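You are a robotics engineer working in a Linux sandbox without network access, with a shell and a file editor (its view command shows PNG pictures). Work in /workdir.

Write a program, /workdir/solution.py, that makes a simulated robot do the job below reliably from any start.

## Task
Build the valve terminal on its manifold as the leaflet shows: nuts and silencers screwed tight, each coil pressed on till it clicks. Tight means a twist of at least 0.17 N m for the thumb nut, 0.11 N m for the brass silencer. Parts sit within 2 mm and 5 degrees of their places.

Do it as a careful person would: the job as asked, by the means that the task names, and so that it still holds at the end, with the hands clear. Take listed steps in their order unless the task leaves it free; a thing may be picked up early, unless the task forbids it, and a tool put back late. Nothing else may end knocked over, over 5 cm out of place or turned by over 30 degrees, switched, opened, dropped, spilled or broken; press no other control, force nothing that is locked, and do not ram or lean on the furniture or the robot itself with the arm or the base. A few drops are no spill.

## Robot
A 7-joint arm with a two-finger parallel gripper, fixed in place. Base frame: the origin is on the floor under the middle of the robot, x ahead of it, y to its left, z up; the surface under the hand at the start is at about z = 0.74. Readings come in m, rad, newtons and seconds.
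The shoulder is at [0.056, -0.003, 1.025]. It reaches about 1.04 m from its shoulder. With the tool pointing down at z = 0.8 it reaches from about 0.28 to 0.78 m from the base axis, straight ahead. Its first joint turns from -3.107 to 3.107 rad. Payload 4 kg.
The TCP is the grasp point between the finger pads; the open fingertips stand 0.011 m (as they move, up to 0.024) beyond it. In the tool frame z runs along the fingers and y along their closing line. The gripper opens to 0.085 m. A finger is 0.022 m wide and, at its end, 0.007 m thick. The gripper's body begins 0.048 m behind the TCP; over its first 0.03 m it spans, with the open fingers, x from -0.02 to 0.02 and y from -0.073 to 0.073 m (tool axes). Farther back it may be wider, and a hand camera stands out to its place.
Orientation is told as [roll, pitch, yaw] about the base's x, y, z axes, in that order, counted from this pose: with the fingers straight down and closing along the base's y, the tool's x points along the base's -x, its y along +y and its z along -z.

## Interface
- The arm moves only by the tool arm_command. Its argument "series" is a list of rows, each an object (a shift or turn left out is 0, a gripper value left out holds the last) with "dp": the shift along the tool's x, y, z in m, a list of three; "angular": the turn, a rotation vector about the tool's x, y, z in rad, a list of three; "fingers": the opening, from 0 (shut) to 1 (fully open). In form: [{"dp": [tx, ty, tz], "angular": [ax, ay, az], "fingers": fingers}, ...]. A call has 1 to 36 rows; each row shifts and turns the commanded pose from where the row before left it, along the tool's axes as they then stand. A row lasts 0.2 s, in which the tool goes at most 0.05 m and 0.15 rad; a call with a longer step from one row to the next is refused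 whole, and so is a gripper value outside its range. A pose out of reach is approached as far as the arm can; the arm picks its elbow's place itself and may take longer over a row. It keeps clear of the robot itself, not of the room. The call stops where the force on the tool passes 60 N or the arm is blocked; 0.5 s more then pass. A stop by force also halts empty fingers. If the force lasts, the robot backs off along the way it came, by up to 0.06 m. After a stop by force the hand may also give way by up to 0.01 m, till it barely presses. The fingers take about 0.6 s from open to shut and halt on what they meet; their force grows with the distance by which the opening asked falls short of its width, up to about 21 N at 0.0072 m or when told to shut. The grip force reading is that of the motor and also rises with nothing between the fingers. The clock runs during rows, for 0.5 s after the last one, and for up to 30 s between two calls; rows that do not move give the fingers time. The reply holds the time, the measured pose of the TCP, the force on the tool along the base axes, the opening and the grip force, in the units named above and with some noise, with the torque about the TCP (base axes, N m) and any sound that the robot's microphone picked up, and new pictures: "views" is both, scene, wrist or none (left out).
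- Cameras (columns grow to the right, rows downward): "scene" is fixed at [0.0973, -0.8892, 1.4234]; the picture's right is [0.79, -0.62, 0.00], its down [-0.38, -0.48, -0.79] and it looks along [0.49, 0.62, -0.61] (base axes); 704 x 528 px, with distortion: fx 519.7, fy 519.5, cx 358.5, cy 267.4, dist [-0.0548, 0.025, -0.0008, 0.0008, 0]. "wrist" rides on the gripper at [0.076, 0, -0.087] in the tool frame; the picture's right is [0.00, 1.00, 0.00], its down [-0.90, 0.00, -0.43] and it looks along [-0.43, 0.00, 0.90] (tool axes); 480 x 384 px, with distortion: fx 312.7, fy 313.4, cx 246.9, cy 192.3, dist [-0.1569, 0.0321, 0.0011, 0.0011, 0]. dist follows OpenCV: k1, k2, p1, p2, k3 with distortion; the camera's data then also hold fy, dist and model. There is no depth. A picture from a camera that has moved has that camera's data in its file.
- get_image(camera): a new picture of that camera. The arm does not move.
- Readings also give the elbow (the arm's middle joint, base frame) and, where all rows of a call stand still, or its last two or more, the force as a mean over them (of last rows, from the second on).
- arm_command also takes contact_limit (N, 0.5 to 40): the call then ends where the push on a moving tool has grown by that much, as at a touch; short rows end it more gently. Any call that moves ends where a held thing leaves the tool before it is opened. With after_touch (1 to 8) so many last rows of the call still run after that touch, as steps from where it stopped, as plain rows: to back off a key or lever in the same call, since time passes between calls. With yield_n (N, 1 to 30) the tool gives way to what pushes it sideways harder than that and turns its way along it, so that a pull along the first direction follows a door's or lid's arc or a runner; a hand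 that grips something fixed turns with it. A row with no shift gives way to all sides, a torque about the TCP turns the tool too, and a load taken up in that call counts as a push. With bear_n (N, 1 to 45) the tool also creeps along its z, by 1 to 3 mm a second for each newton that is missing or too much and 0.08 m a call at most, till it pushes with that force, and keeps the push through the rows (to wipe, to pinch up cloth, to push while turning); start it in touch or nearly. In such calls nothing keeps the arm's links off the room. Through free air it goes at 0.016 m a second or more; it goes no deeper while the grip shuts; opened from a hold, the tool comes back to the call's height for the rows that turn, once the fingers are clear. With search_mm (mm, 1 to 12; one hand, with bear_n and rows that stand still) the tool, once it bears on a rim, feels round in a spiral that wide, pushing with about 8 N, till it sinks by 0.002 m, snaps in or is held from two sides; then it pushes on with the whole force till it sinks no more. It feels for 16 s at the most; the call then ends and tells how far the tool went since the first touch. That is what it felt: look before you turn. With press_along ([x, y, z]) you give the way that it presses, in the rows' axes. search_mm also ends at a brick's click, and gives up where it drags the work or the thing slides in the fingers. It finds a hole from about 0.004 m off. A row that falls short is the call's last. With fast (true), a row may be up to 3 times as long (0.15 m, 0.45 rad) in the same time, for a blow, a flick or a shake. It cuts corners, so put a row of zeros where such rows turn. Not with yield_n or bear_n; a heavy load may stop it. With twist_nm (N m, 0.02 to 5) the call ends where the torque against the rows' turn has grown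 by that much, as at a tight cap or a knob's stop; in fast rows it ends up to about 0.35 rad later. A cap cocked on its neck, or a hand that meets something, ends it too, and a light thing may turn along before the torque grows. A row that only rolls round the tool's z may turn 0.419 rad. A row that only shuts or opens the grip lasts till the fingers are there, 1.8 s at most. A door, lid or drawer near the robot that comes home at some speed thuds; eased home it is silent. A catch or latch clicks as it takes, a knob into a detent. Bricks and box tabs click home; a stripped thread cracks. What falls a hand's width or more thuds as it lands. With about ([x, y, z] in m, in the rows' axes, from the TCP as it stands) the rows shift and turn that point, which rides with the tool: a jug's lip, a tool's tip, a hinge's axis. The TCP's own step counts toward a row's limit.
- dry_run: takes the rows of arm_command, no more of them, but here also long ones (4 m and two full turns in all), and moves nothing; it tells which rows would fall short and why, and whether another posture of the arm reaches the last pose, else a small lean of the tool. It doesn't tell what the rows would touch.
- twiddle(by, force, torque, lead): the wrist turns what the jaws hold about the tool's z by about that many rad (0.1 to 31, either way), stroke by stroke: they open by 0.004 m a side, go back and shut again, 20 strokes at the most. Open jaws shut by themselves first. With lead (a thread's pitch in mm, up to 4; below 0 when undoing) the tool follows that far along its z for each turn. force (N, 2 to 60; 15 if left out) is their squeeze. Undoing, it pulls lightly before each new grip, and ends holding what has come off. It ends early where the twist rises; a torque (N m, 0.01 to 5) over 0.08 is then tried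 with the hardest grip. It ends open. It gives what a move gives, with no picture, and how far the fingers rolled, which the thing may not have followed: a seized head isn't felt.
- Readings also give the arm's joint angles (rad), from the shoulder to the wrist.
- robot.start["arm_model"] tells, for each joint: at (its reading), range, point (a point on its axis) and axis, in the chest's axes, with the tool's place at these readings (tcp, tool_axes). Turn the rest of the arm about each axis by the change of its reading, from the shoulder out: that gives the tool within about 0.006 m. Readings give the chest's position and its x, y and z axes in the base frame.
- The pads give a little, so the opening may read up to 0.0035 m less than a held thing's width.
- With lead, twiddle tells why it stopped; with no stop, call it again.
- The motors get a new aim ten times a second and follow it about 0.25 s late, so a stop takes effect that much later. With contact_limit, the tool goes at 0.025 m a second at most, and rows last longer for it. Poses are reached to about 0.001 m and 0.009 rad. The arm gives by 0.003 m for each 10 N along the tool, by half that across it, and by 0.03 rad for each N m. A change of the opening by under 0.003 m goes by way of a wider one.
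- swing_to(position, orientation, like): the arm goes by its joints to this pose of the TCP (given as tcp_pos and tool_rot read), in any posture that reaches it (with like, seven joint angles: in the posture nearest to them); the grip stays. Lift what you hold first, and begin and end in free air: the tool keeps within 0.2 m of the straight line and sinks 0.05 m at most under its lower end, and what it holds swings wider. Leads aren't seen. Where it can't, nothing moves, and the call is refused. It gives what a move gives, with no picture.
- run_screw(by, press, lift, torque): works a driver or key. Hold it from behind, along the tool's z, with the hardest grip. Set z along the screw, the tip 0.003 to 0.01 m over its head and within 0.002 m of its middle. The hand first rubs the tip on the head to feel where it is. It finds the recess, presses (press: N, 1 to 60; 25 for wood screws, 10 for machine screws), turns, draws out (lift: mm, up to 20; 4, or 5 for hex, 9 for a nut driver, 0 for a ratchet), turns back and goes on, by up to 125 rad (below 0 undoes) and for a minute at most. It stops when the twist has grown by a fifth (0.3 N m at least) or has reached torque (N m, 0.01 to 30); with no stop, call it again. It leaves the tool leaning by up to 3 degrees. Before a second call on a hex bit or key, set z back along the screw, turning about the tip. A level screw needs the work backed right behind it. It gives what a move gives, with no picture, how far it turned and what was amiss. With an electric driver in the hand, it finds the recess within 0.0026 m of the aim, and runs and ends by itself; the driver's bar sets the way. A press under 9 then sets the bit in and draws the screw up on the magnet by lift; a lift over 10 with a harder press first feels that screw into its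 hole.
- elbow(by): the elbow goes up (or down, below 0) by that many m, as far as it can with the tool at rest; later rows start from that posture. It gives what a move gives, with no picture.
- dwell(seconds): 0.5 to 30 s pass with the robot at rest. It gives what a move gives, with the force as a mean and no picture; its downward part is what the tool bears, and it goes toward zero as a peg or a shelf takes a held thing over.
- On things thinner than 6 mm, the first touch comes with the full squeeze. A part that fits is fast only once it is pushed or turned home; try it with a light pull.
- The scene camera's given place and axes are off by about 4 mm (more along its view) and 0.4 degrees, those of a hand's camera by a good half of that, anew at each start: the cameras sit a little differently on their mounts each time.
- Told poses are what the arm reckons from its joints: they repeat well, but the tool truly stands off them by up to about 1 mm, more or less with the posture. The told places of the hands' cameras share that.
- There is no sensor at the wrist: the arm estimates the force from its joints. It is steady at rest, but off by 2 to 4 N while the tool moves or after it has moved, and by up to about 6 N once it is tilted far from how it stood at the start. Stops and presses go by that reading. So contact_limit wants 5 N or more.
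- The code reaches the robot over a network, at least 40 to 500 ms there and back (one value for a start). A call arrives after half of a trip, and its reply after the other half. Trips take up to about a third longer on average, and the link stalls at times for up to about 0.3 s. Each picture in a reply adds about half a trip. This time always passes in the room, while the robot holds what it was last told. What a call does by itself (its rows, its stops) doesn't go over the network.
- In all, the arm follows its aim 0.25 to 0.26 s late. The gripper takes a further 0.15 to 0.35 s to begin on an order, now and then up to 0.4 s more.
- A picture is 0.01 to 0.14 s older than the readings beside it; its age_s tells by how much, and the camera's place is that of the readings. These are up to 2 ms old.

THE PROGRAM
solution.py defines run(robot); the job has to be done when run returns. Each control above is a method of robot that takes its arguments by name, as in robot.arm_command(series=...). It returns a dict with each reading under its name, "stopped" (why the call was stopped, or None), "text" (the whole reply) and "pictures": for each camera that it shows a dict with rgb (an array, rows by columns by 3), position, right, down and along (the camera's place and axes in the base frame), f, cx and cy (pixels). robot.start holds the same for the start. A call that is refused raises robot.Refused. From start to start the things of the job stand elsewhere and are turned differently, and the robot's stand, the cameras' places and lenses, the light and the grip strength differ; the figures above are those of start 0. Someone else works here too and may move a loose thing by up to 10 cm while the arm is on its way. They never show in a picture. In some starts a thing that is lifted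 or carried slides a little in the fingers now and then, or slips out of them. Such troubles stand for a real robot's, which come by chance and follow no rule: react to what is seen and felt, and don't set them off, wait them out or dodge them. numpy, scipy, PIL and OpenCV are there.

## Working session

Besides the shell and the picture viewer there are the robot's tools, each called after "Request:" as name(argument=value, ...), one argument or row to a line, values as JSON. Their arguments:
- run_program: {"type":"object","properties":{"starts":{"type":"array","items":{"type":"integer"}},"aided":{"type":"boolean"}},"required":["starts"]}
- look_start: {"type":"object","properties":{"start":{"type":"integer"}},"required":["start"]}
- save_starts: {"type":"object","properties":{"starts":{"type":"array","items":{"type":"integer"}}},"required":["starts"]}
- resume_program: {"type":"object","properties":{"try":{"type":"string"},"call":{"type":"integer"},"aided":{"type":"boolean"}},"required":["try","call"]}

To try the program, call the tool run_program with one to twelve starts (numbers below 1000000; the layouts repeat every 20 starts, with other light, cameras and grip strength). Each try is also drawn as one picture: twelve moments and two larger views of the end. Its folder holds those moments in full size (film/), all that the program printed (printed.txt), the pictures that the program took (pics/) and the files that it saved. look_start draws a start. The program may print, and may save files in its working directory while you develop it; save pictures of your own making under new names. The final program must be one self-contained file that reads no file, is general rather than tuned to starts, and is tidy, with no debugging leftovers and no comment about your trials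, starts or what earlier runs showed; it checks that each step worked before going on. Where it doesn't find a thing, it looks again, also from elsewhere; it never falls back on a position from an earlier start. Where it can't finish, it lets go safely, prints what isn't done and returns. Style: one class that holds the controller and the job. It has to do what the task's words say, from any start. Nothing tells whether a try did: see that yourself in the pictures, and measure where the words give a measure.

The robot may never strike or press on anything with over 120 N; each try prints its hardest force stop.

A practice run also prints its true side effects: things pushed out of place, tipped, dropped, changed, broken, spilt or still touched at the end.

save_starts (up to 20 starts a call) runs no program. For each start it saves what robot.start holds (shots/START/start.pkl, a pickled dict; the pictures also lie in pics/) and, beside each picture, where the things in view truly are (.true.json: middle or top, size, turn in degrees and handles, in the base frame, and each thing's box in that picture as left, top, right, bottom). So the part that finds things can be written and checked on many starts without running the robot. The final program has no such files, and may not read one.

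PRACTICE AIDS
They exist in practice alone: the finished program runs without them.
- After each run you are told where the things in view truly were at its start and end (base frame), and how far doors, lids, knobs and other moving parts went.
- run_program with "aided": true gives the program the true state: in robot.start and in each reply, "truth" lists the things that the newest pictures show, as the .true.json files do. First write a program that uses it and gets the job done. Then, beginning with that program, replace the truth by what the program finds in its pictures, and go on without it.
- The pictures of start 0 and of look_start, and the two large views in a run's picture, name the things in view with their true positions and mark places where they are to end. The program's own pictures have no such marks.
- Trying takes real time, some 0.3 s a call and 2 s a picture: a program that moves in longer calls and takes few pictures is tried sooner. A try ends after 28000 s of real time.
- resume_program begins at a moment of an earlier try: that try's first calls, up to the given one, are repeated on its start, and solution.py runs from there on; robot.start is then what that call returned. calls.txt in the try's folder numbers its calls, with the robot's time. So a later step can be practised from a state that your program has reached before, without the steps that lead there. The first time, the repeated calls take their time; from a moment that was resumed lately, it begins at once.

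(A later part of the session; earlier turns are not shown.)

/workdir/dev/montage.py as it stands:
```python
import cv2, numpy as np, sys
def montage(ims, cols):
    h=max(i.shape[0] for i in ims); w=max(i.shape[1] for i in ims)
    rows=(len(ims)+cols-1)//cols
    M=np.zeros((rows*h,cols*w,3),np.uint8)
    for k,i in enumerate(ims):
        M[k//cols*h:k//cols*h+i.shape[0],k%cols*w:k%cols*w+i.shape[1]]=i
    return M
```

Request:
run_program(
  starts=[0],
)

```text
start 0: the program ran to its end; ended at 93 s after 60 calls; force stops 0; side effects: none; picture: runs/006_start0/film.png
truly, at the start (base frame, m): seal plate middle [0.679, -0.097, 0.758], turned -90.0 degrees; seal plate middle [0.679, -0.14, 0.758], turned -90.0 degrees; seal plate middle [0.679, -0.183, 0.758], turned -90.0 degrees; seal plate middle [0.679, -0.226, 0.758], turned -90.0 degrees; seal plate middle [0.679, -0.269, 0.758], turned -90.0 degrees; blue valve middle [0.383, -0.09, 0.763], turned 145.0 degrees; red valve middle [0.398, 0.128, 0.763], turned -47.0 degrees; blanking block middle [0.447, 0.034, 0.757], turned 105.0 degrees; blue valve middle [0.767, 0.162, 0.763], turned 152.0 degrees; red valve middle [0.493, 0.113, 0.771], turned 125.0 degrees; clamp bar middle [0.595, -0.412, 0.762], turned 0.0 degrees; thumb nut middle [0.754, -0.572, 0.749], turned 130.0 degrees; thumb nut middle [0.497, -0.553, 0.757], turned -93.0 degrees; solenoid coil middle [0.786, -0.407, 0.753], turned 131.0 degrees; solenoid coil middle [0.644, -0.337, 0.753], turned -137.0 degrees; solenoid coil middle [0.33, -0.326, 0.753], turned 37.0 degrees
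truly, at the end (base frame, m): seal plate middle [0.679, -0.097, 0.758], turned -90.0 degrees; seal plate middle [0.679, -0.14, 0.758], turned -90.0 degrees; seal plate middle [0.679, -0.183, 0.758], turned -90.0 degrees; seal plate middle [0.679, -0.226, 0.758], turned -90.0 degrees; seal plate middle [0.679, -0.269, 0.758], turned -90.0 degrees; blue valve middle [0.383, -0.09, 0.763], turned 145.0 degrees; red valve middle [0.398, 0.128, 0.763], turned -47.0 degrees; blanking block middle [0.447, 0.034, 0.757], turned 105.0 degrees; blue valve middle [0.767, 0.162, 0.763], turned 152.0 degrees; red valve middle [0.493, 0.113, 0.771], turned 125.0 degrees; clamp bar middle [0.595, -0.412, 0.762], turned 0.0 degrees; thumb nut middle [0.754, -0.572, 0.749], turned 130.0 degrees; thumb nut middle [0.497, -0.553, 0.757], turned -93.0 degrees; solenoid coil middle [0.786, -0.407, 0.753], turned 131.0 degrees; solenoid coil middle [0.644, -0.337, 0.753], turned -137.0 degrees; solenoid coil middle [0.33, -0.326, 0.753], turned 37.0 degrees
a [0.6 0.  0.7] [2. 2. 1.] | b [-0.6  0.5  0.8] [-2. -4. -1.] | d [-0.   0.1  0.2] [ 0. -0. -1.] | d [ 0.2  0.2 -0.3] [ 0. -0. -1.] | d [-0.   0.3  0.4] [ 0. -0. -1.] | 
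a [ 0.2  0.5 -0.4] [ 0. -0. -1.] | b [-0.3  0.4  1. ] [-2. -5. -1.] | d [ 0.6 -0.2  0.3] [ 0. -0. -1.] | d [ 0.2 -0.2  0.1] [ 0. -0. -1.] | d [ 0.5 -0.2  0. ] [-0. -2. -1.] | 
a [-0.1 -0.2 -0.1] [-2.  2. -1.] | b [-0.4 -0.2  1.4] [-0. -3. -1.] | d [-0.3 -0.   0.6] [ 0. -0. -1.] | d [0.5 0.6 0.6] [-0. -2. -1.] | d [0.6 0.6 0.6] [ 0. -0. -1.] | 
a [-0.1 -0.2  0.3] [ 0. -0. -1.] | b [-0.1 -0.2  0.9] [-0. -3. -1.] | c [0.6 0.1 0.5] [-0. -2. -1.] | c [0.7 0.1 0.1] [ 0. -0. -1.] | c [ 0.5 -0.1  0.4] [ 0. -0. -1.] | 
a [0.3 0.4 0.3] [-2.  2. -1.] | b [ 0.8 -0.4  0.6] [-0. -4. -1.] | c [0.2 0.5 0.1] [ 0. -0. -1.] | c [ 0.4  0.3 -0.2] [ 0. -0. -1.] | c [0.3 0.3 0.3] [ 0. -0. -1.] | 
a [0.8 0.4 0.5] [-2.  0. -1.] | b [ 0.7 -0.2  0.1] [-0. -2. -1.] | c [1.1 0.2 0.6] [ 0. -0. -1.] | c [0.6 0.2 0.6] [-0. -2. -1.] | c [0.6 0.3 0.3] [ 0. -0. -1.] | 
a [ 0.5  0.5 -0.5] [ 2.  1. -1.] | b [ 0.8 -0.   0.4] [-0. -3. -1.] | z [1.  0.3 0.2] [-0. -2. -1.] | z [1.  0.3 0.3] [-0. -2. -1.] | d [1.1 0.4 0.7] [ 0. -0. -1.] | 
a [ 0.6 -0.4  0.2] [-2.  2. -1.] | b [1.  0.1 0.8] [-2. -5. -1.] | z [1.1 0.3 0.4] [-0. -2. -1.] | z [1.1 0.3 0.4] [-0. -2. -1.] | d [0.8 0.6 0.8] [ 0. -0. -1.] | 
a [1.3 0.5 0.4] [ 0. -0. -1.] | b [0.8 0.5 0.4] [-0. -5. -1.] | z [1.  0.3 0.7] [-0. -1. -1.] | z [1.  0.4 0.7] [-0. -1. -1.] | d [1.6 0.1 0.3] [ 0. -0. -1.] | 
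a [0.3 0.5 0.4] [ 0. -0. -1.] | b [1.3 0.3 0.4] [-0. -3. -1.] | s [1.7 0.1 0.6] [-0. -1. -1.] | d [ 1.1  0.5 -0. ] [ 0. -0. -1.] | d [1.2 0.4 0.8] [ 0. -0. -1.] | 
a [1.4 0.5 0.8] [-2.  2. -1.] | b [ 1.2 -0.3  1. ] [-1. -5. -1.] | s [1.9 0.2 0.5] [-0. -2. -1.] | d [1.5 0.5 0.1] [ 0. -0. -1.] | d [1.6 0.3 0.4] [ 0. -0. -1.] | 
a [ 1.5 -0.1  0.9] [-2.  0. -1.] | b [1.6 0.4 0.9] [-2. -5. -1.] | s [1.5 0.9 0.6] [-0. -2. -1.] | d [1.6 0.8 0.2] [ 0. -0. -1.] | d [2.  0.8 0.1] [ 0. -0. -1.] |
```

```bash
cd /workdir; cut -d'|' -f2- $(ls -d runs/*/ | tail -1)printed.txt | head -7
```

```text
 b [-0.6  0.5  0.8] [-2. -4. -1.] | d [-0.   0.1  0.2] [ 0. -0. -1.] | d [ 0.2  0.2 -0.3] [ 0. -0. -1.] | d [-0.   0.3  0.4] [ 0. -0. -1.] | 
 b [-0.3  0.4  1. ] [-2. -5. -1.] | d [ 0.6 -0.2  0.3] [ 0. -0. -1.] | d [ 0.2 -0.2  0.1] [ 0. -0. -1.] | d [ 0.5 -0.2  0. ] [-0. -2. -1.] | 
 b [-0.4 -0.2  1.4] [-0. -3. -1.] | d [-0.3 -0.   0.6] [ 0. -0. -1.] | d [0.5 0.6 0.6] [-0. -2. -1.] | d [0.6 0.6 0.6] [ 0. -0. -1.] | 
 b [-0.1 -0.2  0.9] [-0. -3. -1.] | c [0.6 0.1 0.5] [-0. -2. -1.] | c [0.7 0.1 0.1] [ 0. -0. -1.] | c [ 0.5 -0.1  0.4] [ 0. -0. -1.] | 
 b [ 0.8 -0.4  0.6] [-0. -4. -1.] | c [0.2 0.5 0.1] [ 0. -0. -1.] | c [ 0.4  0.3 -0.2] [ 0. -0. -1.] | c [0.3 0.3 0.3] [ 0. -0. -1.] | 
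 b [ 0.7 -0.2  0.1] [-0. -2. -1.] | c [1.1 0.2 0.6] [ 0. -0. -1.] | c [0.6 0.2 0.6] [-0. -2. -1.] | c [0.6 0.3 0.3] [ 0. -0. -1.] | 
 b [ 0.8 -0.   0.4] [-0. -3. -1.] | z [1.  0.3 0.2] [-0. -2. -1.] | z [1.  0.3 0.3] [-0. -2. -1.] | d [1.1 0.4 0.7] [ 0. -0. -1.] | 
```

```bash
cd /workdir; cat > dev/mech.py <<'E'
import numpy as np, cv2, pickle
from scipy.spatial.transform import Rotation as Rot
np.set_printoptions(precision=4,suppress=True)
R0=np.diag([-1.,1.,-1.])
def rpy2R(r): return Rot.from_euler('xyz',r).as_matrix()@R0
def Rz(a): return Rot.from_rotvec([0,0,a]).as_matrix()
def tip(w): return 0.011+np.sqrt(0.05715**2-(w/2-0.0055)**2)-0.04356
def wrap(a): return (a+np.pi)%(2*np.pi)-np.pi
class Arm:
    def __init__(s,robot):
        s.r=robot; s.take(robot.start); s.cp=s.p.copy(); s.cR=s.R.copy(); s.log=[]
    def take(s,r):
        s.last=r; s.p=np.array(r['tcp_pos']); s.R=rpy2R(r['tool_rot']); return r
    def sync(s,g=1.0):
        s.cp=s.cp+g*(s.p-s.cp); s.cR=s.cR@Rot.from_rotvec(g*Rot.from_matrix(s.cR.T@s.R).as_rotvec()).as_matrix()
    def yaw(s): return np.arctan2(-s.cR[0,1],s.cR[1,1])
    def go(s,p,yaw=None,step=0.045,fingers=None,**k):
        p=np.array(p,float); y0=s.yaw(); yaw=y0 if yaw is None else yaw
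        az0=np.arctan2(s.cp[1],s.cp[0]-.06); az1=np.arctan2(p[1],p[0]-.06)
        j0=s.last['joint angles'][6]; j0=j0+wrap(wrap(y0-az0+np.pi)-j0)
        dy=wrap(yaw-az1+np.pi)-j0+az1-az0
        if abs(wrap(yaw-y0))<0.05: dy=wrap(yaw-y0)
        n=max(1,int(np.ceil(max(np.linalg.norm(p-s.cp)/step,abs(dy)/0.14))))
        rows=[];p0=s.cp.copy()
        for i in range(1,n+1):
            P=p0+(p-p0)*i/n; R=Rz(y0+dy*i/n)@R0
            row={'dp':(s.cR.T@(P-s.cp)).tolist(),'angular':Rot.from_matrix(s.cR.T@R).as_rotvec().tolist()}
            if fingers is not None: row['fingers']=fingers/0.085
            rows.append(row); s.cp=P; s.cR=R
        while rows:
            r=s.take(s.r.arm_command(series=rows[:36],**k)); rows=rows[36:]
            if r['stopped']: print('stopped',r['stopped']); s.sync(); return r
        s.sync(0.4 if np.abs(r['contact_force']).max()<4 else 0)
        return r
    def grip(s,w):
        r=s.take(s.r.arm_command(series=[{'fingers':w/0.085}])); print('  grip',w,r['width'],r['grasp_force'],s.p,r['contact_force'],r['time']); return r
    def pic(s,tag):
        r=s.r.get_image(camera='wrist'); s.log.append((s.p.copy(),s.R.copy(),r['pictures']['wrist'],tag,r.get('truth'))); return r
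    def say(s,tag,full=False):
        r=s.last; print(' ',tag,s.p,r['contact_force'],r['width'],r['time'],[l for l in r['text'].split('\n') if not l.startswith(('time','tcp_pos','tool_rot','contact_force','width','grasp_force','joint','elbow','chest','torque'))])
    def pick(s,xy,ztip,yaw,w,margin=0.008):
        z=ztip+tip(w)
        s.go([s.cp[0],s.cp[1],0.90]); s.go([xy[0],xy[1],0.90],yaw,fingers=w+margin); s.go([xy[0],xy[1],z+0.025]); s.pic('pre')
        s.go([xy[0],xy[1],z],contact_limit=8); s.grip(0); s.go([xy[0],xy[1],0.90]); s.say('lifted')
M=np.array([0.5602,-0.1903,0.776])
E
cat > dev/ex5.py <<'E'
def run(robot):
    a=Arm(robot); pi=np.pi
    a.go([0.5,-0.2,1.0],pi,fingers=0.022); a.go(M+[0,0.02,0.05]); a.go(M+[0,0.019,0.03],step=0.005)
    a.go(M+[0,0.019,0.018],step=0.001,contact_limit=5); a.say('touch',True)
    a.take(robot.dwell(seconds=0.5)); a.say('dwell'); a.go(M+[0,0.019,0.05])
    for i,y in enumerate((-0.097,-0.14,-0.183,-0.226,-0.269)):
        print('seal',i); w=0.022
        a.pick((0.679,y),0.7563,pi,w)
        t=M+[0,0.076-0.038*i,tip(w)+0.0003]+[0,0.0005*i,0]
        a.go([t[0],t[1],0.9]); a.go(t+[0,0,0.025]); a.go(t+[0,0,0.016],step=0.004); a.pic('hover')
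        a.go(t+[0,0,-0.001],step=0.003,contact_limit=8); a.say('down %.4f'%t[2])
        if a.p[2]>t[2]+0.002:
            a.take(robot.arm_command(series=[{}]*3,bear_n=8,search_mm=3)); a.sync(); a.say('search')
        a.grip(0.03); a.go([t[0],t[1],0.86]); r=a.pic('after')
    print([(t['name'],t['centre'],t['yaw'],t['tilt']) for t in r['truth'] if 'seal' in t['name']])
    for i,(xy,z,yaw) in enumerate((((0.383,-0.09),0.74,145),((0.398,0.128),0.74,-47),((0.447,0.034),0.744,105),((0.767,0.162),0.74,152),((0.493,0.113),0.748,125))):
        print('valve',i); w=0.064
        ty=np.radians(yaw); flip=i in(1,)
        a.pick(xy,z+0.011,ty+flip*pi,w,0.012)
        t=M+[0,0.076-0.038*i,0.004+0.011+tip(w)]
        a.go([t[0],t[1],0.9],-pi/2+flip*pi); a.go(t+[0,0,0.025]); a.go(t+[0,0,0.014],step=0.004); a.pic('hover')
        a.go(t+[0,0,-0.002],step=0.003,contact_limit=8); a.say('down %.4f'%t[2])
        if a.p[2]>t[2]+0.002:
            a.take(robot.arm_command(series=[{}]*3,bear_n=10,search_mm=3)); a.sync(); a.say('search')
        a.grip(0.076); a.go([t[0],t[1],0.88]); r=a.pic('after')
    print([(t['name'],t['centre'],t['yaw'],t['tilt']) for t in r['truth'] if 'valve' in t['name'] or 'block' in t['name']])
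    w=0.018
    a.pick((0.595,-0.412),0.755,pi,w)
    t=M+[-0.010,0,0.030-0.003+tip(w)]
    a.go([t[0],t[1],0.9],pi/2); a.go(t+[0,0,0.035]); a.go(t+[0,0,0.024],step=0.004); a.pic('hover')
    a.go(t+[0,0,-0.002],step=0.003,contact_limit=8); a.say('down %.4f'%t[2])
    if a.p[2]>t[2]+0.005:
        a.take(robot.arm_command(series=[{}]*3,bear_n=10,search_mm=3)); a.sync(); a.say('search')
    a.grip(0.024); a.go([t[0],t[1],0.88]); r=a.pic('after')
    pickle.dump(a.log,open('log.pkl','wb'))
E
cat dev/mech.py dev/ex5.py > solution.py
```

```text
(no output)
```

Request:
run_program(
  starts=[0],
  aided=true,
)

```text
start 0: the program ran to its end; ended at 266 s after 174 calls; force stops 0; side effects: none; picture: runs/007_start0/film.png
truly, at the start (base frame, m): seal plate middle [0.679, -0.097, 0.758], turned -90.0 degrees; seal plate middle [0.679, -0.14, 0.758], turned -90.0 degrees; seal plate middle [0.679, -0.183, 0.758], turned -90.0 degrees; seal plate middle [0.679, -0.226, 0.758], turned -90.0 degrees; seal plate middle [0.679, -0.269, 0.758], turned -90.0 degrees; blue valve middle [0.383, -0.09, 0.763], turned 145.0 degrees; red valve middle [0.398, 0.128, 0.763], turned -47.0 degrees; blanking block middle [0.447, 0.034, 0.757], turned 105.0 degrees; blue valve middle [0.767, 0.162, 0.763], turned 152.0 degrees; red valve middle [0.493, 0.113, 0.771], turned 125.0 degrees; clamp bar middle [0.595, -0.412, 0.762], turned 0.0 degrees; thumb nut middle [0.754, -0.572, 0.749], turned 130.0 degrees; thumb nut middle [0.497, -0.553, 0.757], turned -93.0 degrees; solenoid coil middle [0.786, -0.407, 0.753], turned 131.0 degrees; solenoid coil middle [0.644, -0.337, 0.753], turned -137.0 degrees; solenoid coil middle [0.33, -0.326, 0.753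], turned 37.0 degrees
truly, at the end (base frame, m): seal plate middle [0.56, -0.152, 0.776], turned -90.0 degrees; seal plate middle [0.56, -0.19, 0.776], turned -90.0 degrees; seal plate middle [0.56, -0.228, 0.776], turned -91.0 degrees; seal plate middle [0.56, -0.266, 0.776], turned -90.0 degrees; blue valve middle [0.56, -0.114, 0.801], turned -90.0 degrees; red valve middle [0.56, -0.152, 0.801], turned -90.0 degrees; blanking block middle [0.56, -0.19, 0.791], turned -90.0 degrees; blue valve middle [0.56, -0.228, 0.801], turned -91.0 degrees; red valve middle [0.56, -0.265, 0.801], turned -90.0 degrees; clamp bar middle [0.55, -0.189, 0.808], turned -90.0 degrees; thumb nut middle [0.754, -0.572, 0.749], turned 130.0 degrees; thumb nut middle [0.497, -0.553, 0.757], turned -93.0 degrees; solenoid coil middle [0.786, -0.407, 0.753], turned 131.0 degrees; solenoid coil middle [0.644, -0.337, 0.753], turned -137.0 degrees; solenoid coil middle [0.33, -0.326, 0.753], turned 37.0 degrees; solenoid coil middle [0.367, -0.561, 0.753], turned 29.0 degrees
topped in row 6: the force on the tool changed by as much as was asked; the commanded pose now lies on the row's line, as far along as the tool got"]
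  search [ 0.5609 -0.1516  0.8062] [-0.4, 0.8, 1.3] 0.064 156.4 ['mean force: [-1.16, 1.14, 6.71]', 'the tool went since the first touch: [0.0008, 0.0001, -0.0007]', 'stopped in row 3: it sank and bears again, or is held from two sides; the commanded pose is now the measured one']
  grip 0.076 0.0764 0.0 [ 0.561  -0.1517  0.8063] [0.3, -0.1, 0.6] 157.6
valve 2
  grip 0 0.0656 20.4 [0.4473 0.0334 0.7731] [0.4, -0.5, 0.0] 167.5
  lifted [0.4464 0.0335 0.9005] [0.1, -1.2, -1.8] 0.0656 168.7 []
  down 0.8091 [ 0.5606 -0.1905  0.8082] [0.4, -0.6, 3.1] 0.0648 177.7 []
  grip 0.076 0.0756 0.1 [ 0.5602 -0.1903  0.8065] [0.5, 0.1, 0.4] 178.9
valve 3
  grip 0 0.0652 20.5 [0.7637 0.1579 0.7704] [-0.3, 0.0, -0.5] 191.2
  lifted [0.7634 0.1595 0.8677] [1.1, -0.2, -1.5] 0.0652 192.9 ['out of reach, approached as far as the arm can: row 3 (row 3: joint 4 at its end (1 is at the shoulder); short by 0.033 m and 0.0 rad)']
stopped stopped in row 4: the force on the tool changed by as much as was asked; the commanded pose now lies on the row's line, as far along as the tool got
  down 0.8091 [ 0.5601 -0.2309  0.8153] [1.0, -0.9, -0.7] 0.0644 201.2 ["stopped in row 4: the force on the tool changed by as much as was asked; the commanded pose now lies on the row's line, as far along as the tool got"]
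  search [ 0.5608 -0.2312  0.8054] [-4.9, 0.9, 8.4] 0.064 218.9 ['mean force: [0.35, -1.23, 6.69]', 'the tool went since the first touch: [0.0001, 0.0, -0.002]']
  grip 0.076 0.0764 0.0 [ 0.5608 -0.2312  0.8055] [-0.2, -1.3, 0.2] 221.2
valve 4
  grip 0 0.064 20.9 [0.493  0.1125 0.7768] [0.7, -0.4, -0.9] 232.8
  lifted [0.493  0.1124 0.8996] [0.8, -0.1, -1.2] 0.064 234.0 []
  down 0.8091 [ 0.5601 -0.2671  0.8075] [-0.2, -2.5, -0.6] 0.064 242.7 []
  grip 0.076 0.0764 0.0 [ 0.5608 -0.2661  0.8075] [0.2, 0.2, -0.5] 243.9
[('blue valve', [0.56, -0.114, 0.801], -90.0, 0), ('red valve', [0.56, -0.152, 0.801], -90.0, 0), ('blanking block', [0.56, -0.19, 0.791], -90.0, 0), ('blue valve', [0.56, -0.228, 0.801], -91.0, 0), ('red valve', [0.56, -0.265, 0.801], -90.0, 0)]
  grip 0 0.018 20.3 [ 0.5952 -0.412   0.7798] [0.0, 0.7, 1.4] 254.0
  lifted [ 0.5955 -0.4102  0.8987] [0.2, 0.1, -1.8] 0.018 255.2 []
  down 0.8275 [ 0.5506 -0.1899  0.8287] [-2.6, 0.5, 5.4] 0.018 263.0 []
  grip 0.024 0.024 0.1 [ 0.5504 -0.1898  0.8288] [-0.6, -0.3, 0.4] 264.6
```

```bash
cd /workdir; head -n -14 $(ls -d runs/*/ | tail -1)printed.txt | cut -c1-420
```

```text
stopped stopped in row 13: the force on the tool changed by as much as was asked; the commanded pose now lies on the row's line, as far along as the tool got
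  touch [ 0.5607 -0.1719  0.7987] [-0.6, -0.3, 0.4] 0.022 11.8 ["stopped in row 13: the force on the tool changed by as much as was asked; the commanded pose now lies on the row's line, as far along as the tool got"]
  dwell [ 0.5607 -0.172   0.7987] [-0.6, -0.3, -0.2] 0.022 12.9 ['mean force: [-0.58, -0.36, -0.03]']
seal 0
  grip 0 0.022 20.8 [ 0.6791 -0.0971  0.7808] [0.8, 0.2, 0.6] 20.4
  lifted [ 0.6785 -0.0975  0.8995] [-0.2, -0.7, -1.9] 0.022 21.6 []
  down 0.8006 [ 0.5604 -0.1143  0.8011] [-1.1, -0.5, 3.0] 0.022 27.1 []
  grip 0.03 0.03 0.1 [ 0.5608 -0.1145  0.7991] [1.0, -0.2, -0.1] 28.3
seal 1
  grip 0 0.022 20.6 [ 0.6793 -0.1399  0.7808] [-0.7, 0.1, 1.4] 35.8
  lifted [ 0.6786 -0.1401  0.9003] [-0.3, -0.7, -0.3] 0.022 37.0 []
  down 0.8006 [ 0.5608 -0.1522  0.7995] [-1.1, -2.2, 0.3] 0.022 43.3 []
  grip 0.03 0.03 0.0 [ 0.5604 -0.1524  0.7994] [0.1, -0.1, 0.7] 45.5
seal 2
  grip 0 0.022 20.7 [ 0.6788 -0.183   0.7813] [-1.3, -0.1, 0.5] 54.4
  lifted [ 0.6786 -0.1825  0.8987] [-0.7, -0.7, -0.3] 0.022 56.4 []
  down 0.8006 [ 0.5601 -0.1905  0.7997] [-0.9, -2.9, 0.4] 0.022 62.8 []
  grip 0.03 0.03 0.0 [ 0.5608 -0.1895  0.7997] [-0.1, -0.9, 0.2] 64.1
seal 3
  grip 0 0.022 21.0 [ 0.6789 -0.2255  0.7812] [0.5, 0.0, 0.3] 73.2
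  lifted [ 0.6788 -0.2253  0.9002] [0.9, -0.6, 0.7] 0.022 74.5 []
  down 0.8006 [ 0.56   -0.2282  0.8009] [0.4, -2.7, 0.5] 0.022 81.4 []
  grip 0.03 0.03 0.1 [ 0.5605 -0.2271  0.7999] [-0.9, 0.1, -0.7] 82.8
seal 4
  grip 0 0.022 20.4 [ 0.6792 -0.2684  0.7808] [0.1, -0.5, 1.1] 91.2
  lifted [ 0.6789 -0.2687  0.9002] [0.0, -0.6, 1.2] 0.022 92.5 []
stopped stopped in row 5: the force on the tool changed by as much as was asked; the commanded pose now lies on the row's line, as far along as the tool got
  down 0.8006 [ 0.5607 -0.2647  0.8108] [0.6, -0.3, 0.6] 0.022 97.8 ["stopped in row 5: the force on the tool changed by as much as was asked; the commanded pose now lies on the row's line, as far along as the tool got"]
  search [ 0.5602 -0.2663  0.8004] [0.5, -0.5, 0.8] 0.022 102.9 ['mean force: [0.44, -0.16, 6.44]', 'the tool went since the first touch: [-0.0005, -0.0017, -0.0102]', 'stopped in row 3: it sank and bears again, or is held from two sides; the commanded pose is now the measured one']
  grip 0.03 0.03 0.1 [ 0.5604 -0.2661  0.8004] [0.5, -0.1, -0.4] 104.1
[('seal plate', [0.56, -0.113, 0.776], -90.0, 0), ('seal plate', [0.56, -0.151, 0.776], -90.0, 0), ('seal plate', [0.56, -0.189, 0.776], -90.0, 0), ('seal plate', [0.56, -0.227, 0.776], -90.0, 0), ('seal plate', [0.56, -0.266, 0.776], -90.0, 0)]
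valve 0
  grip 0 0.064 20.6 [ 0.383  -0.0901  0.7688] [0.7, 0.4, 0.8] 113.5
  lifted [ 0.3828 -0.0894  0.9004] [0.4, -0.7, -0.7] 0.064 114.7 []
  down 0.8091 [ 0.561  -0.1151  0.8095] [-0.8, -0.5, 2.3] 0.064 122.9 []
  grip 0.076 0.0764 0.1 [ 0.561  -0.1151  0.8095] [0.0, -0.7, -0.5] 124.8
valve 1
  grip 0 0.064 20.7 [0.3981 0.1288 0.7688] [-1.1, 0.1, -0.3] 136.1
  lifted [0.3987 0.1279 0.9008] [-0.7, -0.8, -1.2] 0.064 137.4 []
stopped stopped in row 6: the force on the tool changed by as much as was asked; the commanded pose now lies on the row's line, as far along as the tool got
  down 0.8091 [ 0.5606 -0.1527  0.8146] [-0.2, 1.6, -0.7] 0.064 145.4 ["stopped in row 6: the force on the tool changed by as much as was asked; the commanded pose now lies on the row's line, as far along as the tool got"]
  search [ 0.5609 -0.1516  0.8062] [-0.4, 0.8, 1.3] 0.064 156.4 ['mean force: [-1.16, 1.14, 6.71]', 'the tool went since the first touch: [0.0008, 0.0001, -0.0007]', 'stopped in row 3: it sank and bears again, or is held from two sides; the commanded pose is now the measured one']
  grip 0.076 0.0764 0.0 [ 0.561  -0.1517  0.8063] [0.3, -0.1, 0.6] 157.6
valve 2
  grip 0 0.0656 20.4 [0.4473 0.0334 0.7731] [0.4, -0.5, 0.0] 167.5
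  lifted [0.4464 0.0335 0.9005] [0.1, -1.2, -1.8] 0.0656 168.7 []
  down 0.8091 [ 0.5606 -0.1905  0.8082] [0.4, -0.6, 3.1] 0.0648 177.7 []
  grip 0.076 0.0756 0.1 [ 0.5602 -0.1903  0.8065] [0.5, 0.1, 0.4] 178.9
valve 3
  grip 0 0.0652 20.5 [0.7637 0.1579 0.7704] [-0.3, 0.0, -0.5] 191.2
  lifted [0.7634 0.1595 0.8677] [1.1, -0.2, -1.5] 0.0652 192.9 ['out of reach, approached as far as the arm can: row 3 (row 3: joint 4 at its end (1 is at the shoulder); short by 0.033 m and 0.0 rad)']
```

```bash
cd /workdir
cat > dev/ex6.py <<'E'
M=np.array([0.5602,-0.1903,0.7745])
def tr(a,name):
    r=a.pic('t'); print('   truth',[(t['centre'],t['yaw'],t['tilt']) for t in r['truth'] if name in t['name'] and abs(t['centre'][0]-0.56)<0.04 and abs(t['centre'][1]+0.19)<0.17])
def run(robot):
    a=Arm(robot); pi=np.pi
    w=0.024
    a.pick((0.497,-0.553),0.748+0.006,pi,w)
    t=M+[-0.010,-0.110,0.0475+0.006+tip(w)]
    a.go([t[0],t[1],0.9],pi); a.go(t+[0,0,0.015]); a.go(t+[0,0,0.005],step=0.004); a.pic('hover')
    a.go(t+[0,0,-0.010],step=0.002,contact_limit=6); a.say('down %.4f'%t[2]); tr(a,'nut')
    a.take(robot.arm_command(series=[{}]*3,bear_n=8,search_mm=2)); a.sync(); a.say('search'); tr(a,'nut')
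    for i in range(5):
        a.take(robot.twiddle(by=12.56,force=20,torque=0.25,lead=1.0)); a.sync(); a.say('twiddle'); print(a.last['tool_rot'],a.last['joint angles'][6]); tr(a,'nut')
        if 'tight' in a.last['text']: break
    a.go([t[0],t[1],0.9]); a.pic('after')
    w=0.022
    for i,xy in enumerate(((0.33,-0.326),(0.367,-0.561))):
        a.pick(xy,0.74+0.010,pi,w)
        t=M+[0.019,0.076-0.038*i,0.030+0.010+tip(w)]
        a.go([t[0],t[1],0.9],pi if i==0 else pi/2); a.go(t+[0,0,0.035]); a.go(t+[0,0,0.024],step=0.004); a.pic('hover')
        a.go(t+[0,0,-0.003],step=0.003,contact_limit=6); a.say('down %.4f'%t[2]); tr(a,'coil')
        if i==0:
            for k in range(8):
                a.go(a.cp-[0,0,0.0015],step=0.001); a.say('push')
                if a.last['contact_force'][2]>30: break
        else:
            a.take(robot.arm_command(series=[{}]*3,bear_n=25,search_mm=2)); a.sync(); a.say('search')
        tr(a,'coil')
        a.grip(0.028); a.go([t[0],t[1],0.9]); tr(a,'coil')
    w=0.018
    a.pick((0.332,-0.4),0.74+0.024,pi,w)
    t=M+[0.018,0.148,0.024+tip(w)]
    a.go([t[0],t[1],0.92],pi); a.go(t+[0,0,0.015]); a.go(t+[0,0,0.005],step=0.004); a.pic('hover')
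    a.go(t+[0,0,-0.010],step=0.002,contact_limit=6); a.say('down %.4f'%t[2]); tr(a,'silencer')
    for i in range(5):
        a.take(robot.twiddle(by=12.56,force=20,torque=0.16,lead=1.0)); a.sync(); a.say('twiddle'); print(a.last['tool_rot'],a.last['joint angles'][6]); tr(a,'silencer')
        if 'tight' in a.last['text']: break
    a.go([t[0],t[1],0.92]); a.pic('after')
    pickle.dump(a.log,open('log.pkl','wb'))
E
cat dev/mech.py dev/ex6.py > solution.py
```

```text
(no output)
```

Request:
resume_program(
  try="runs/007_start0",
  call=174,
  aided=true,
)

```text
start 0: the program ran to its end; ended at 709 s after 95 calls; force stops 0; side effects: none; picture: runs/008_start0/film.png
truly, at the start (base frame, m): seal plate middle [0.679, -0.097, 0.758], turned -90.0 degrees; seal plate middle [0.679, -0.14, 0.758], turned -90.0 degrees; seal plate middle [0.679, -0.183, 0.758], turned -90.0 degrees; seal plate middle [0.679, -0.226, 0.758], turned -90.0 degrees; seal plate middle [0.679, -0.269, 0.758], turned -90.0 degrees; blue valve middle [0.383, -0.09, 0.763], turned 145.0 degrees; red valve middle [0.398, 0.128, 0.763], turned -47.0 degrees; blanking block middle [0.447, 0.034, 0.757], turned 105.0 degrees; blue valve middle [0.767, 0.162, 0.763], turned 152.0 degrees; red valve middle [0.493, 0.113, 0.771], turned 125.0 degrees; clamp bar middle [0.595, -0.412, 0.762], turned 0.0 degrees; thumb nut middle [0.754, -0.572, 0.749], turned 130.0 degrees; thumb nut middle [0.497, -0.553, 0.757], turned -93.0 degrees; solenoid coil middle [0.786, -0.407, 0.753], turned 131.0 degrees; solenoid coil middle [0.644, -0.337, 0.753], turned -137.0 degrees; solenoid coil middle [0.33, -0.326, 0.753], turned 37.0 degrees
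truly, at the end (base frame, m): seal plate middle [0.56, -0.152, 0.776], turned -90.0 degrees; seal plate middle [0.56, -0.19, 0.776], turned -90.0 degrees; seal plate middle [0.56, -0.266, 0.776], turned -90.0 degrees; blue valve middle [0.56, -0.114, 0.801], turned -90.0 degrees; red valve middle [0.56, -0.152, 0.801], turned -90.0 degrees; blanking block middle [0.56, -0.19, 0.791], turned -90.0 degrees; blue valve middle [0.56, -0.228, 0.801], turned -91.0 degrees; red valve middle [0.56, -0.265, 0.801], turned -90.0 degrees; clamp bar middle [0.546, -0.193, 0.828], turned -88.0 degrees; thumb nut middle [0.754, -0.572, 0.749], turned 130.0 degrees; thumb nut middle [0.55, -0.3, 0.817], turned 110.0 degrees; solenoid coil middle [0.786, -0.407, 0.753], turned 131.0 degrees; solenoid coil middle [0.644, -0.337, 0.753], turned -137.0 degrees; solenoid coil middle [0.579, -0.114, 0.818], turned 35.0 degrees; solenoid coil middle [0.579, -0.152, 0.819], turned -58.0 degrees; brass silencer middle [0.578, -0.042, 0.791], turned 115.0 degrees
: the force on the tool changed by as much as was asked; the commanded pose now lies on the row's line, as far along as the tool got
  down 0.8388 [ 0.58   -0.1522  0.8557] [0.5, -1.5, 3.2] 0.0216 643.7 ["stopped in row 6: the force on the tool changed by as much as was asked; the commanded pose now lies on the row's line, as far along as the tool got"]
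   truth [([0.579, -0.114, 0.818], 35.0, 0)]
  search [ 0.5814 -0.1531  0.85  ] [-0.5, 0.5, 9.2] 0.0216 647.0 ['mean force: [-0.06, 0.85, 10.41]', 'the tool went since the first touch: [0.0014, -0.001, -0.005]', 'stopped in row 3: it sank and bears again, or is held from two sides; the commanded pose is now the measured one']
   truth [([0.579, -0.114, 0.818], 35.0, 0)]
  grip 0.028 0.0276 0.1 [ 0.5815 -0.154   0.8546] [-0.3, -1.2, 2.3] 649.9
   truth [([0.579, -0.114, 0.818], 35.0, 0)]
  grip 0 0.02 20.7 [ 0.332  -0.4007  0.7883] [0.5, 0.6, 0.6] 659.0
  lifted [ 0.3321 -0.3998  0.9002] [-0.8, 0.2, -0.9] 0.02 660.2 []
stopped stopped in row 8: the force on the tool changed by as much as was asked; the commanded pose now lies on the row's line, as far along as the tool got
  down 0.8230 [ 0.5792 -0.0424  0.8185] [0.0, 0.5, 0.2] 0.02 667.7 ["stopped in row 8: the force on the tool changed by as much as was asked; the commanded pose now lies on the row's line, as far along as the tool got"]
   truth []
  twiddle [ 0.5737 -0.0221  0.8172] [0.4, -0.7, -0.3] 0.0 698.2 ['mean force: [0.15, -0.67, -0.3]', 'fingers rolled: 3.491', 'strokes: 2', 'stopped: the grip shut on nothing']
[0.007, -0.007, 1.902] -0.984
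   truth []
  twiddle [ 0.5737 -0.0221  0.8172] [0.2, -0.8, -0.2] 0.0 700.5 ['mean force: [0.16, -0.76, -0.23]', 'fingers rolled: 0.0', 'strokes: 0', 'stopped: the jaws are shut, and hold nothing']
[0.007, -0.007, 1.902] -0.984
   truth []
  twiddle [ 0.5737 -0.0221  0.8172] [0.3, -0.9, -0.2] 0.0 702.8 ['mean force: [0.26, -0.85, -0.19]', 'fingers rolled: 0.0', 'strokes: 0', 'stopped: the jaws are shut, and hold nothing']
[0.007, -0.007, 1.902] -0.984
   truth []
  twiddle [ 0.5737 -0.0221  0.8172] [0.4, -0.8, -0.4] 0.0 705.1 ['mean force: [0.38, -0.89, -0.33]', 'fingers rolled: 0.0', 'strokes: 0', 'stopped: the jaws are shut, and hold nothing']
[0.007, -0.007, 1.902] -0.984
   truth []
  twiddle [ 0.5737 -0.0221  0.8172] [0.4, -1.0, 0.0] 0.0 707.3 ['mean force: [0.39, -0.92, -0.21]', 'fingers rolled: 0.0', 'strokes: 0', 'stopped: the jaws are shut, and hold nothing']
[0.007, -0.007, 1.902] -0.984
   truth []
```

```bash
cd /workdir; head -n -14 $(ls -d runs/*/ | tail -1)printed.txt | cut -c1-520
```

```text
  grip 0 0.024 20.9 [ 0.4967 -0.553   0.7774] [-0.1, 0.2, 1.1] 274.3
  lifted [ 0.4968 -0.552   0.9008] [-1.1, 0.2, -0.3] 0.024 275.7 []
stopped stopped in row 8: the force on the tool changed by as much as was asked; the commanded pose now lies on the row's line, as far along as the tool got
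  down 0.8522 [ 0.55   -0.3007  0.8471] [-1.0, 0.0, 0.7] 0.0232 282.9 ["stopped in row 8: the force on the tool changed by as much as was asked; the commanded pose now lies on the row's line, as far along as the tool got"]
   truth [([0.55, -0.3, 0.827], -102.0, 0)]
  search [ 0.55   -0.3006  0.8461] [-0.7, 0.9, 7.2] 0.0232 300.3 ['mean force: [-1.07, 0.28, 7.54]', 'the tool went since the first touch: [-0.0001, 0.0, -0.001]']
   truth [([0.55, -0.3, 0.826], -105.0, 0)]
  twiddle [ 0.5497 -0.3005  0.8429] [0.4, -0.4, 0.1] 0.0352 349.0 ['mean force: [0.33, -0.24, 0.14]', 'fingers rolled: 12.566', 'strokes: 5']
[0.007, -0.01, 0.005] -2.189
   truth [([0.55, -0.3, 0.825], -104.0, 0)]
  twiddle [ 0.5499 -0.3005  0.8409] [-0.5, 0.2, 0.4] 0.0352 406.8 ['mean force: [-0.55, 0.35, 0.23]', 'fingers rolled: 12.566', 'strokes: 5']
[-0.007, -0.012, 0.011] -2.164
   truth [([0.55, -0.3, 0.823], -104.0, 0)]
  twiddle [ 0.5502 -0.3001  0.8391] [0.0, -0.8, 0.1] 0.0352 464.6 ['mean force: [-0.05, -0.81, 0.09]', 'fingers rolled: 12.566', 'strokes: 5']
[-0.012, -0.015, 0.016] -2.152
   truth [([0.55, -0.3, 0.821], -104.0, 0)]
  twiddle [ 0.5498 -0.3001  0.8368] [-0.5, 0.9, 0.5] 0.0352 523.2 ['mean force: [-0.53, 0.65, 0.51]', 'fingers rolled: 12.566', 'strokes: 5']
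[-0.019, -0.019, 0.021] -2.138
   truth [([0.55, -0.3, 0.819], -104.0, 0)]
  twiddle [ 0.5515 -0.3011  0.8373] [0.0, 1.1, -0.1] 0.0348 598.0 ['mean force: [-0.4, 0.92, 0.26]', 'fingers rolled: 9.285', 'strokes: 9', 'stopped: the twist at the wrist rose to the torque asked for']
[0.012, 0.03, 3.028] 0.421
   truth [([0.55, -0.3, 0.817], 108.0, 0)]
  grip 0 0.0216 20.8 [ 0.3298 -0.3255  0.7742] [0.3, 0.8, 1.3] 607.2
  lifted [ 0.3305 -0.3262  0.9002] [-0.1, -0.8, -0.9] 0.0216 608.6 []
  down 0.8388 [ 0.5792 -0.1143  0.8384] [-1.2, -0.1, 4.0] 0.0216 616.0 ['heard: snap']
   truth [([0.579, -0.113, 0.817], 37.0, 0)]
  push [ 0.5793 -0.1142  0.8383] [-0.6, -0.6, 6.8] 0.0216 617.1 []
  push [ 0.5795 -0.1143  0.8382] [-2.0, 0.6, 8.9] 0.0216 618.1 []
  push [ 0.5797 -0.1142  0.8382] [-1.6, -0.1, 10.4] 0.0216 619.1 []
  push [ 0.58   -0.1144  0.838 ] [-2.1, 0.8, 13.8] 0.0216 620.2 []
  push [ 0.5801 -0.1143  0.838 ] [-4.0, 0.1, 15.8] 0.0216 621.2 []
  push [ 0.5804 -0.1145  0.8354] [-2.5, 0.3, 14.1] 0.0216 622.2 []
  push [ 0.5804 -0.1146  0.8354] [-4.2, 1.1, 17.0] 0.0216 623.3 []
  push [ 0.5804 -0.1145  0.8353] [-3.3, 0.1, 17.9] 0.0216 624.3 []
   truth [([0.58, -0.114, 0.817], 35.0, 0)]
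  grip 0.028 0.028 0.0 [ 0.5799 -0.1145  0.8356] [-1.4, -0.3, 0.5] 626.5
   truth [([0.579, -0.114, 0.818], 35.0, 0)]
  grip 0 0.0216 20.7 [ 0.3666 -0.561   0.774 ] [-1.6, -0.2, 0.6] 635.4
  lifted [ 0.3667 -0.5612  0.9001] [-0.3, 0.0, -1.0] 0.0216 636.6 []
stopped stopped in row 6: the force on the tool changed by as much as was asked; the commanded pose now lies on the row's line, as far along as the tool got
  down 0.8388 [ 0.58   -0.1522  0.8557] [0.5, -1.5, 3.2] 0.0216 643.7 ["stopped in row 6: the force on the tool changed by as much as was asked; the commanded pose now lies on the row's line, as far along as the tool got"]
   truth [([0.579, -0.114, 0.818], 35.0, 0)]
  search [ 0.5814 -0.1531  0.85  ] [-0.5, 0.5, 9.2] 0.0216 647.0 ['mean force: [-0.06, 0.85, 10.41]', 'the tool went since the first touch: [0.0014, -0.001, -0.005]', 'stopped in row 3: it sank and bears again, or is held from two sides; the commanded pose is now the measured one']
   truth [([0.579, -0.114, 0.818], 35.0, 0)]
  grip 0.028 0.0276 0.1 [ 0.5815 -0.154   0.8546] [-0.3, -1.2, 2.3] 649.9
   truth [([0.579, -0.114, 0.818], 35.0, 0)]
  grip 0 0.02 20.7 [ 0.332  -0.4007  0.7883] [0.5, 0.6, 0.6] 659.0
  lifted [ 0.3321 -0.3998  0.9002] [-0.8, 0.2, -0.9] 0.02 660.2 []
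stopped stopped in row 8: the force on the tool changed by as much as was asked; the commanded pose now lies on the row's line, as far along as the tool got
  down 0.8230 [ 0.5792 -0.0424  0.8185] [0.0, 0.5, 0.2] 0.02 667.7 ["stopped in row 8: the force on the tool changed by as much as was asked; the commanded pose now lies on the row's line, as far along as the tool got"]
   truth []
  twiddle [ 0.5737 -0.0221  0.8172] [0.4, -0.7, -0.3] 0.0 698.2 ['mean force: [0.15, -0.67, -0.3]', 'fingers rolled: 3.491', 'strokes: 2', 'stopped: the grip shut on nothing']
```

```bash
cd /workdir; ls runs/008_start0/film; tail -32 runs/008_start0/calls.txt | tr '\n' ';'; python3 -c "
import sys; sys.path.insert(0,'dev')
from montage import *; from geo import *
L=pickle.load(open('runs/008_start0/log.pkl','rb'))
print([(i,l[3]) for i,l in enumerate(L)])
for i,l in enumerate(L): print(i,[(t['centre'],t['tilt']) for t in l[4] if t['name']=='clamp bar'],end='')
cv2.imwrite('dev/a.png',montage([L[i][2]['rgb'][:,:,::-1] for i in (1,11,16,21,22,23)],3))
"
```

```text
00_0s.png
01_23s.png
02_45s.png
03_64s.png
04_88s.png
05_115s.png
06_156s.png
07_197s.png
08_258s.png
09_349s.png
10_598s.png
11_709s.png
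238 643.7 s arm_command;239 643.8 s get_image;240 647.0 s arm_command;241 647.1 s get_image;242 649.9 s arm_command;243 650.9 s arm_command;244 651.0 s get_image;245 651.9 s arm_command;246 654.9 s arm_command;247 656.0 s arm_command;248 656.2 s get_image;249 657.8 s arm_command;250 659.0 s arm_command;251 660.2 s arm_command;252 663.0 s arm_command;253 664.0 s arm_command;254 665.2 s arm_command;255 665.3 s get_image;256 667.7 s arm_command;257 667.8 s get_image;258 698.2 s twiddle;259 698.3 s get_image;260 700.5 s twiddle;261 700.6 s get_image;262 702.8 s twiddle;263 702.9 s get_image;264 705.1 s twiddle;265 705.2 s get_image;266 707.3 s twiddle;267 707.4 s get_image;268 708.7 s arm_command;269 708.8 s get_image;[(0, 'pre'), (1, 'hover'), (2, 't'), (3, 't'), (4, 't'), (5, 't'), (6, 't'), (7, 't'), (8, 't'), (9, 'after'), (10, 'pre'), (11, 'hover'), (12, 't'), (13, 't'), (14, 't'), (15, 'pre'), (16, 'hover'), (17, 't'), (18, 't'), (19, 't'), (20, 'pre'), (21, 'hover'), (22, 't'), (23, 't'), (24, 't'), (25, 't'), (26, 't'), (27, 't'), (28, 'after')]
0 [([0.55, -0.189, 0.808], 0)]1 [([0.55, -0.189, 0.808], 0)]2 [([0.55, -0.189, 0.808], 0)]3 [([0.55, -0.189, 0.808], 0)]4 [([0.55, -0.189, 0.808], 0)]5 [([0.55, -0.189, 0.808], 0)]6 [([0.55, -0.19, 0.81], 1)]7 [([0.551, -0.191, 0.821], 8)]8 [([0.554, -0.193, 0.828], 13)]9 [([0.554, -0.193, 0.828], 13)]10 [([0.554, -0.193, 0.828], 13)]11 [([0.554, -0.193, 0.828], 13)]12 [([0.554, -0.193, 0.828], 13)]13 [([0.554, -0.193, 0.828], 13)]14 [([0.553, -0.193, 0.828], 13)]15 [([0.553, -0.193, 0.828], 13)]16 [([0.552, -0.193, 0.826], 12)]17 [([0.552, -0.192, 0.824], 11)]18 [([0.553, -0.191, 0.821], 9)]19 [([0.55, -0.193, 0.828], 13)]20 [([0.55, -0.193, 0.828], 13)]21 [([0.55, -0.193, 0.828], 13)]22 [([0.55, -0.193, 0.828], 13)]23 [([0.546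, -0.193, 0.828], 13)]24 [([0.546, -0.193, 0.828], 13)]25 [([0.546, -0.193, 0.828], 13)]26 [([0.546, -0.193, 0.828], 13)]27 [([0.546, -0.193, 0.828], 13)]28 [([0.546, -0.193, 0.828], 13)]
```

View /workdir/dev/a.png

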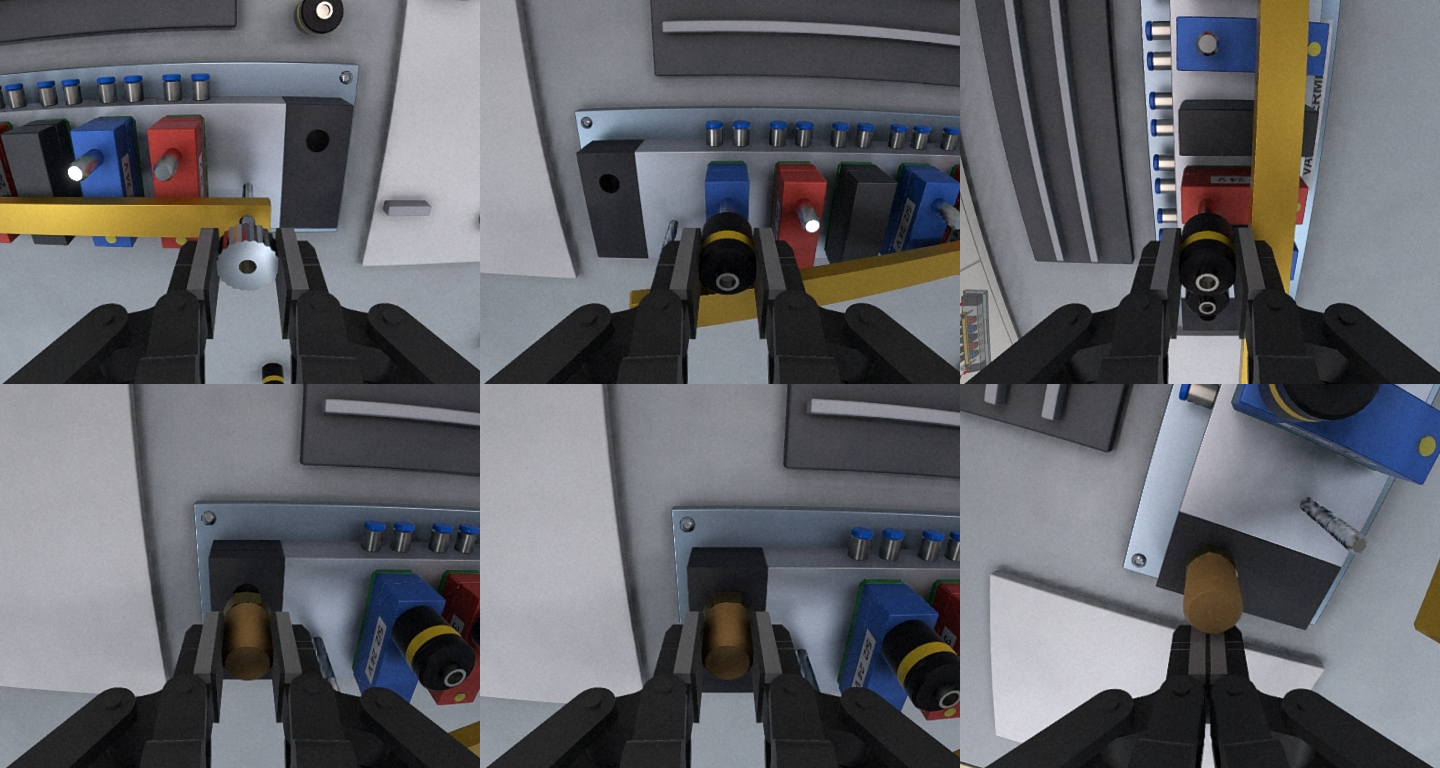

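```bash
cd /workdir
python3 -c "
import json, numpy as np, cv2
im=np.full((760,1100,3),255,np.uint8)
P=lambda x,y:(int(550-y*1000),int(380-x*1000))
def rect(x0,x1,y0,y1): cv2.rectangle(im,P(x0,y0),P(x1,y1),(0,0,0),1)
rect(-.057,.057,-.178,.178); rect(.08,.16,-.113,.12)
col={'blue':(255,0,0),'red ':(0,0,255),'blan':(0,0,0),'thum':(128,128,128),'sole':(0,180,180),'seal':(0,200,0)}
for s in range(20):
    T={}
    for c in ('scene','wrist'):
        for t in json.load(open(f'shots/{s}/pics/000_{c}.true.json'))['things']: T[(t['name'],tuple(t['centre']))]=t
    b=[t for t in T.values() if t['name']=='clamp bar'][0]; a=np.radians(round(b['yaw']/45)*45)
    R=np.array([[np.cos(a),-np.sin(a)],[np.sin(a),np.cos(a)]]); M=np.array(b['centre'][:2])+R@[-.035,.222]
    far=[]
    for t in T.values():
        if t is b: continue
        q=R.T@(np.array(t['centre'][:2])-M); cv2.circle(im,P(*q),4,col[t['name'][:4]],-1)
        if 'seal' not in t['name']: cv2.putText(im,str(s),P(q[0],q[1]-.005),0,0.35,col[t['name'][:4]])
        r=np.hypot(t['centre'][0]-.06,t['centre'][1])
        if r>0.72 or r<0.3: far.append((t['name'][:6],round(r,2)))
    print(s,M.round(3),[(n,float(r)) for n,r in far])
for k in range(-5,6): cv2.putText(im,str(k/10),P(-.36,k/10),0,0.4,0); cv2.putText(im,str(k/10),P(k/10,.54),0,0.4,0)
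cv2.imwrite('dev/a.png',im)
"
```

```text
0 [ 0.56 -0.19] [('blue v', 0.73), ('thumb ', 0.9), ('soleno', 0.83)]
1 [0.56  0.156] [('blue v', 0.78), ('red va', 0.74)]
2 [0.56 0.16] []
3 [0.56 0.21] [('blue v', 0.86), ('blue v', 0.72), ('soleno', 0.75)]
4 [0.56 0.11] [('red va', 0.78), ('blue v', 0.84), ('soleno', 0.77), ('soleno', 0.76)]
5 [0.56 0.21] [('blue v', 0.73), ('blue v', 0.78), ('soleno', 0.73)]
6 [0.57  0.218] [('red va', 0.76), ('blanki', 0.85)]
7 [0.56 0.26] [('seal p', 0.72), ('blue v', 0.78), ('blanki', 0.89), ('blue v', 0.8)]
8 [0.56 0.21] [('red va', 0.88), ('soleno', 0.72), ('soleno', 0.75)]
9 [ 0.403 -0.459] [('red va', 0.72), ('blanki', 0.84), ('thumb ', 0.77), ('soleno', 0.82)]
10 [0.56 0.11] [('soleno', 0.75)]
11 [0.58  0.216] [('blue v', 0.82), ('red va', 0.74), ('red va', 0.88)]
12 [0.56 0.21] [('blue v', 0.81), ('blue v', 0.75), ('thumb ', 0.28), ('soleno', 0.73)]
13 [0.61 0.11] [('blanki', 0.85)]
14 [0.61 0.16] [('seal p', 0.73), ('blue v', 0.77), ('blanki', 0.88), ('thumb ', 0.84), ('soleno', 0.85)]
15 [0.56 0.11] [('blue v', 0.85), ('blue v', 0.73), ('thumb ', 0.76), ('soleno', 0.72)]
16 [0.56 0.11] [('thumb ', 0.73), ('soleno', 0.81)]
17 [0.56 0.21] [('red va', 0.88), ('blanki', 0.81), ('red va', 0.89), ('thumb ', 0.73), ('soleno', 0.29)]
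18 [ 0.56 -0.19] []
19 [0.57  0.268] [('red va', 0.92), ('blue v', 0.75), ('thumb ', 0.74), ('soleno', 0.27)]
```

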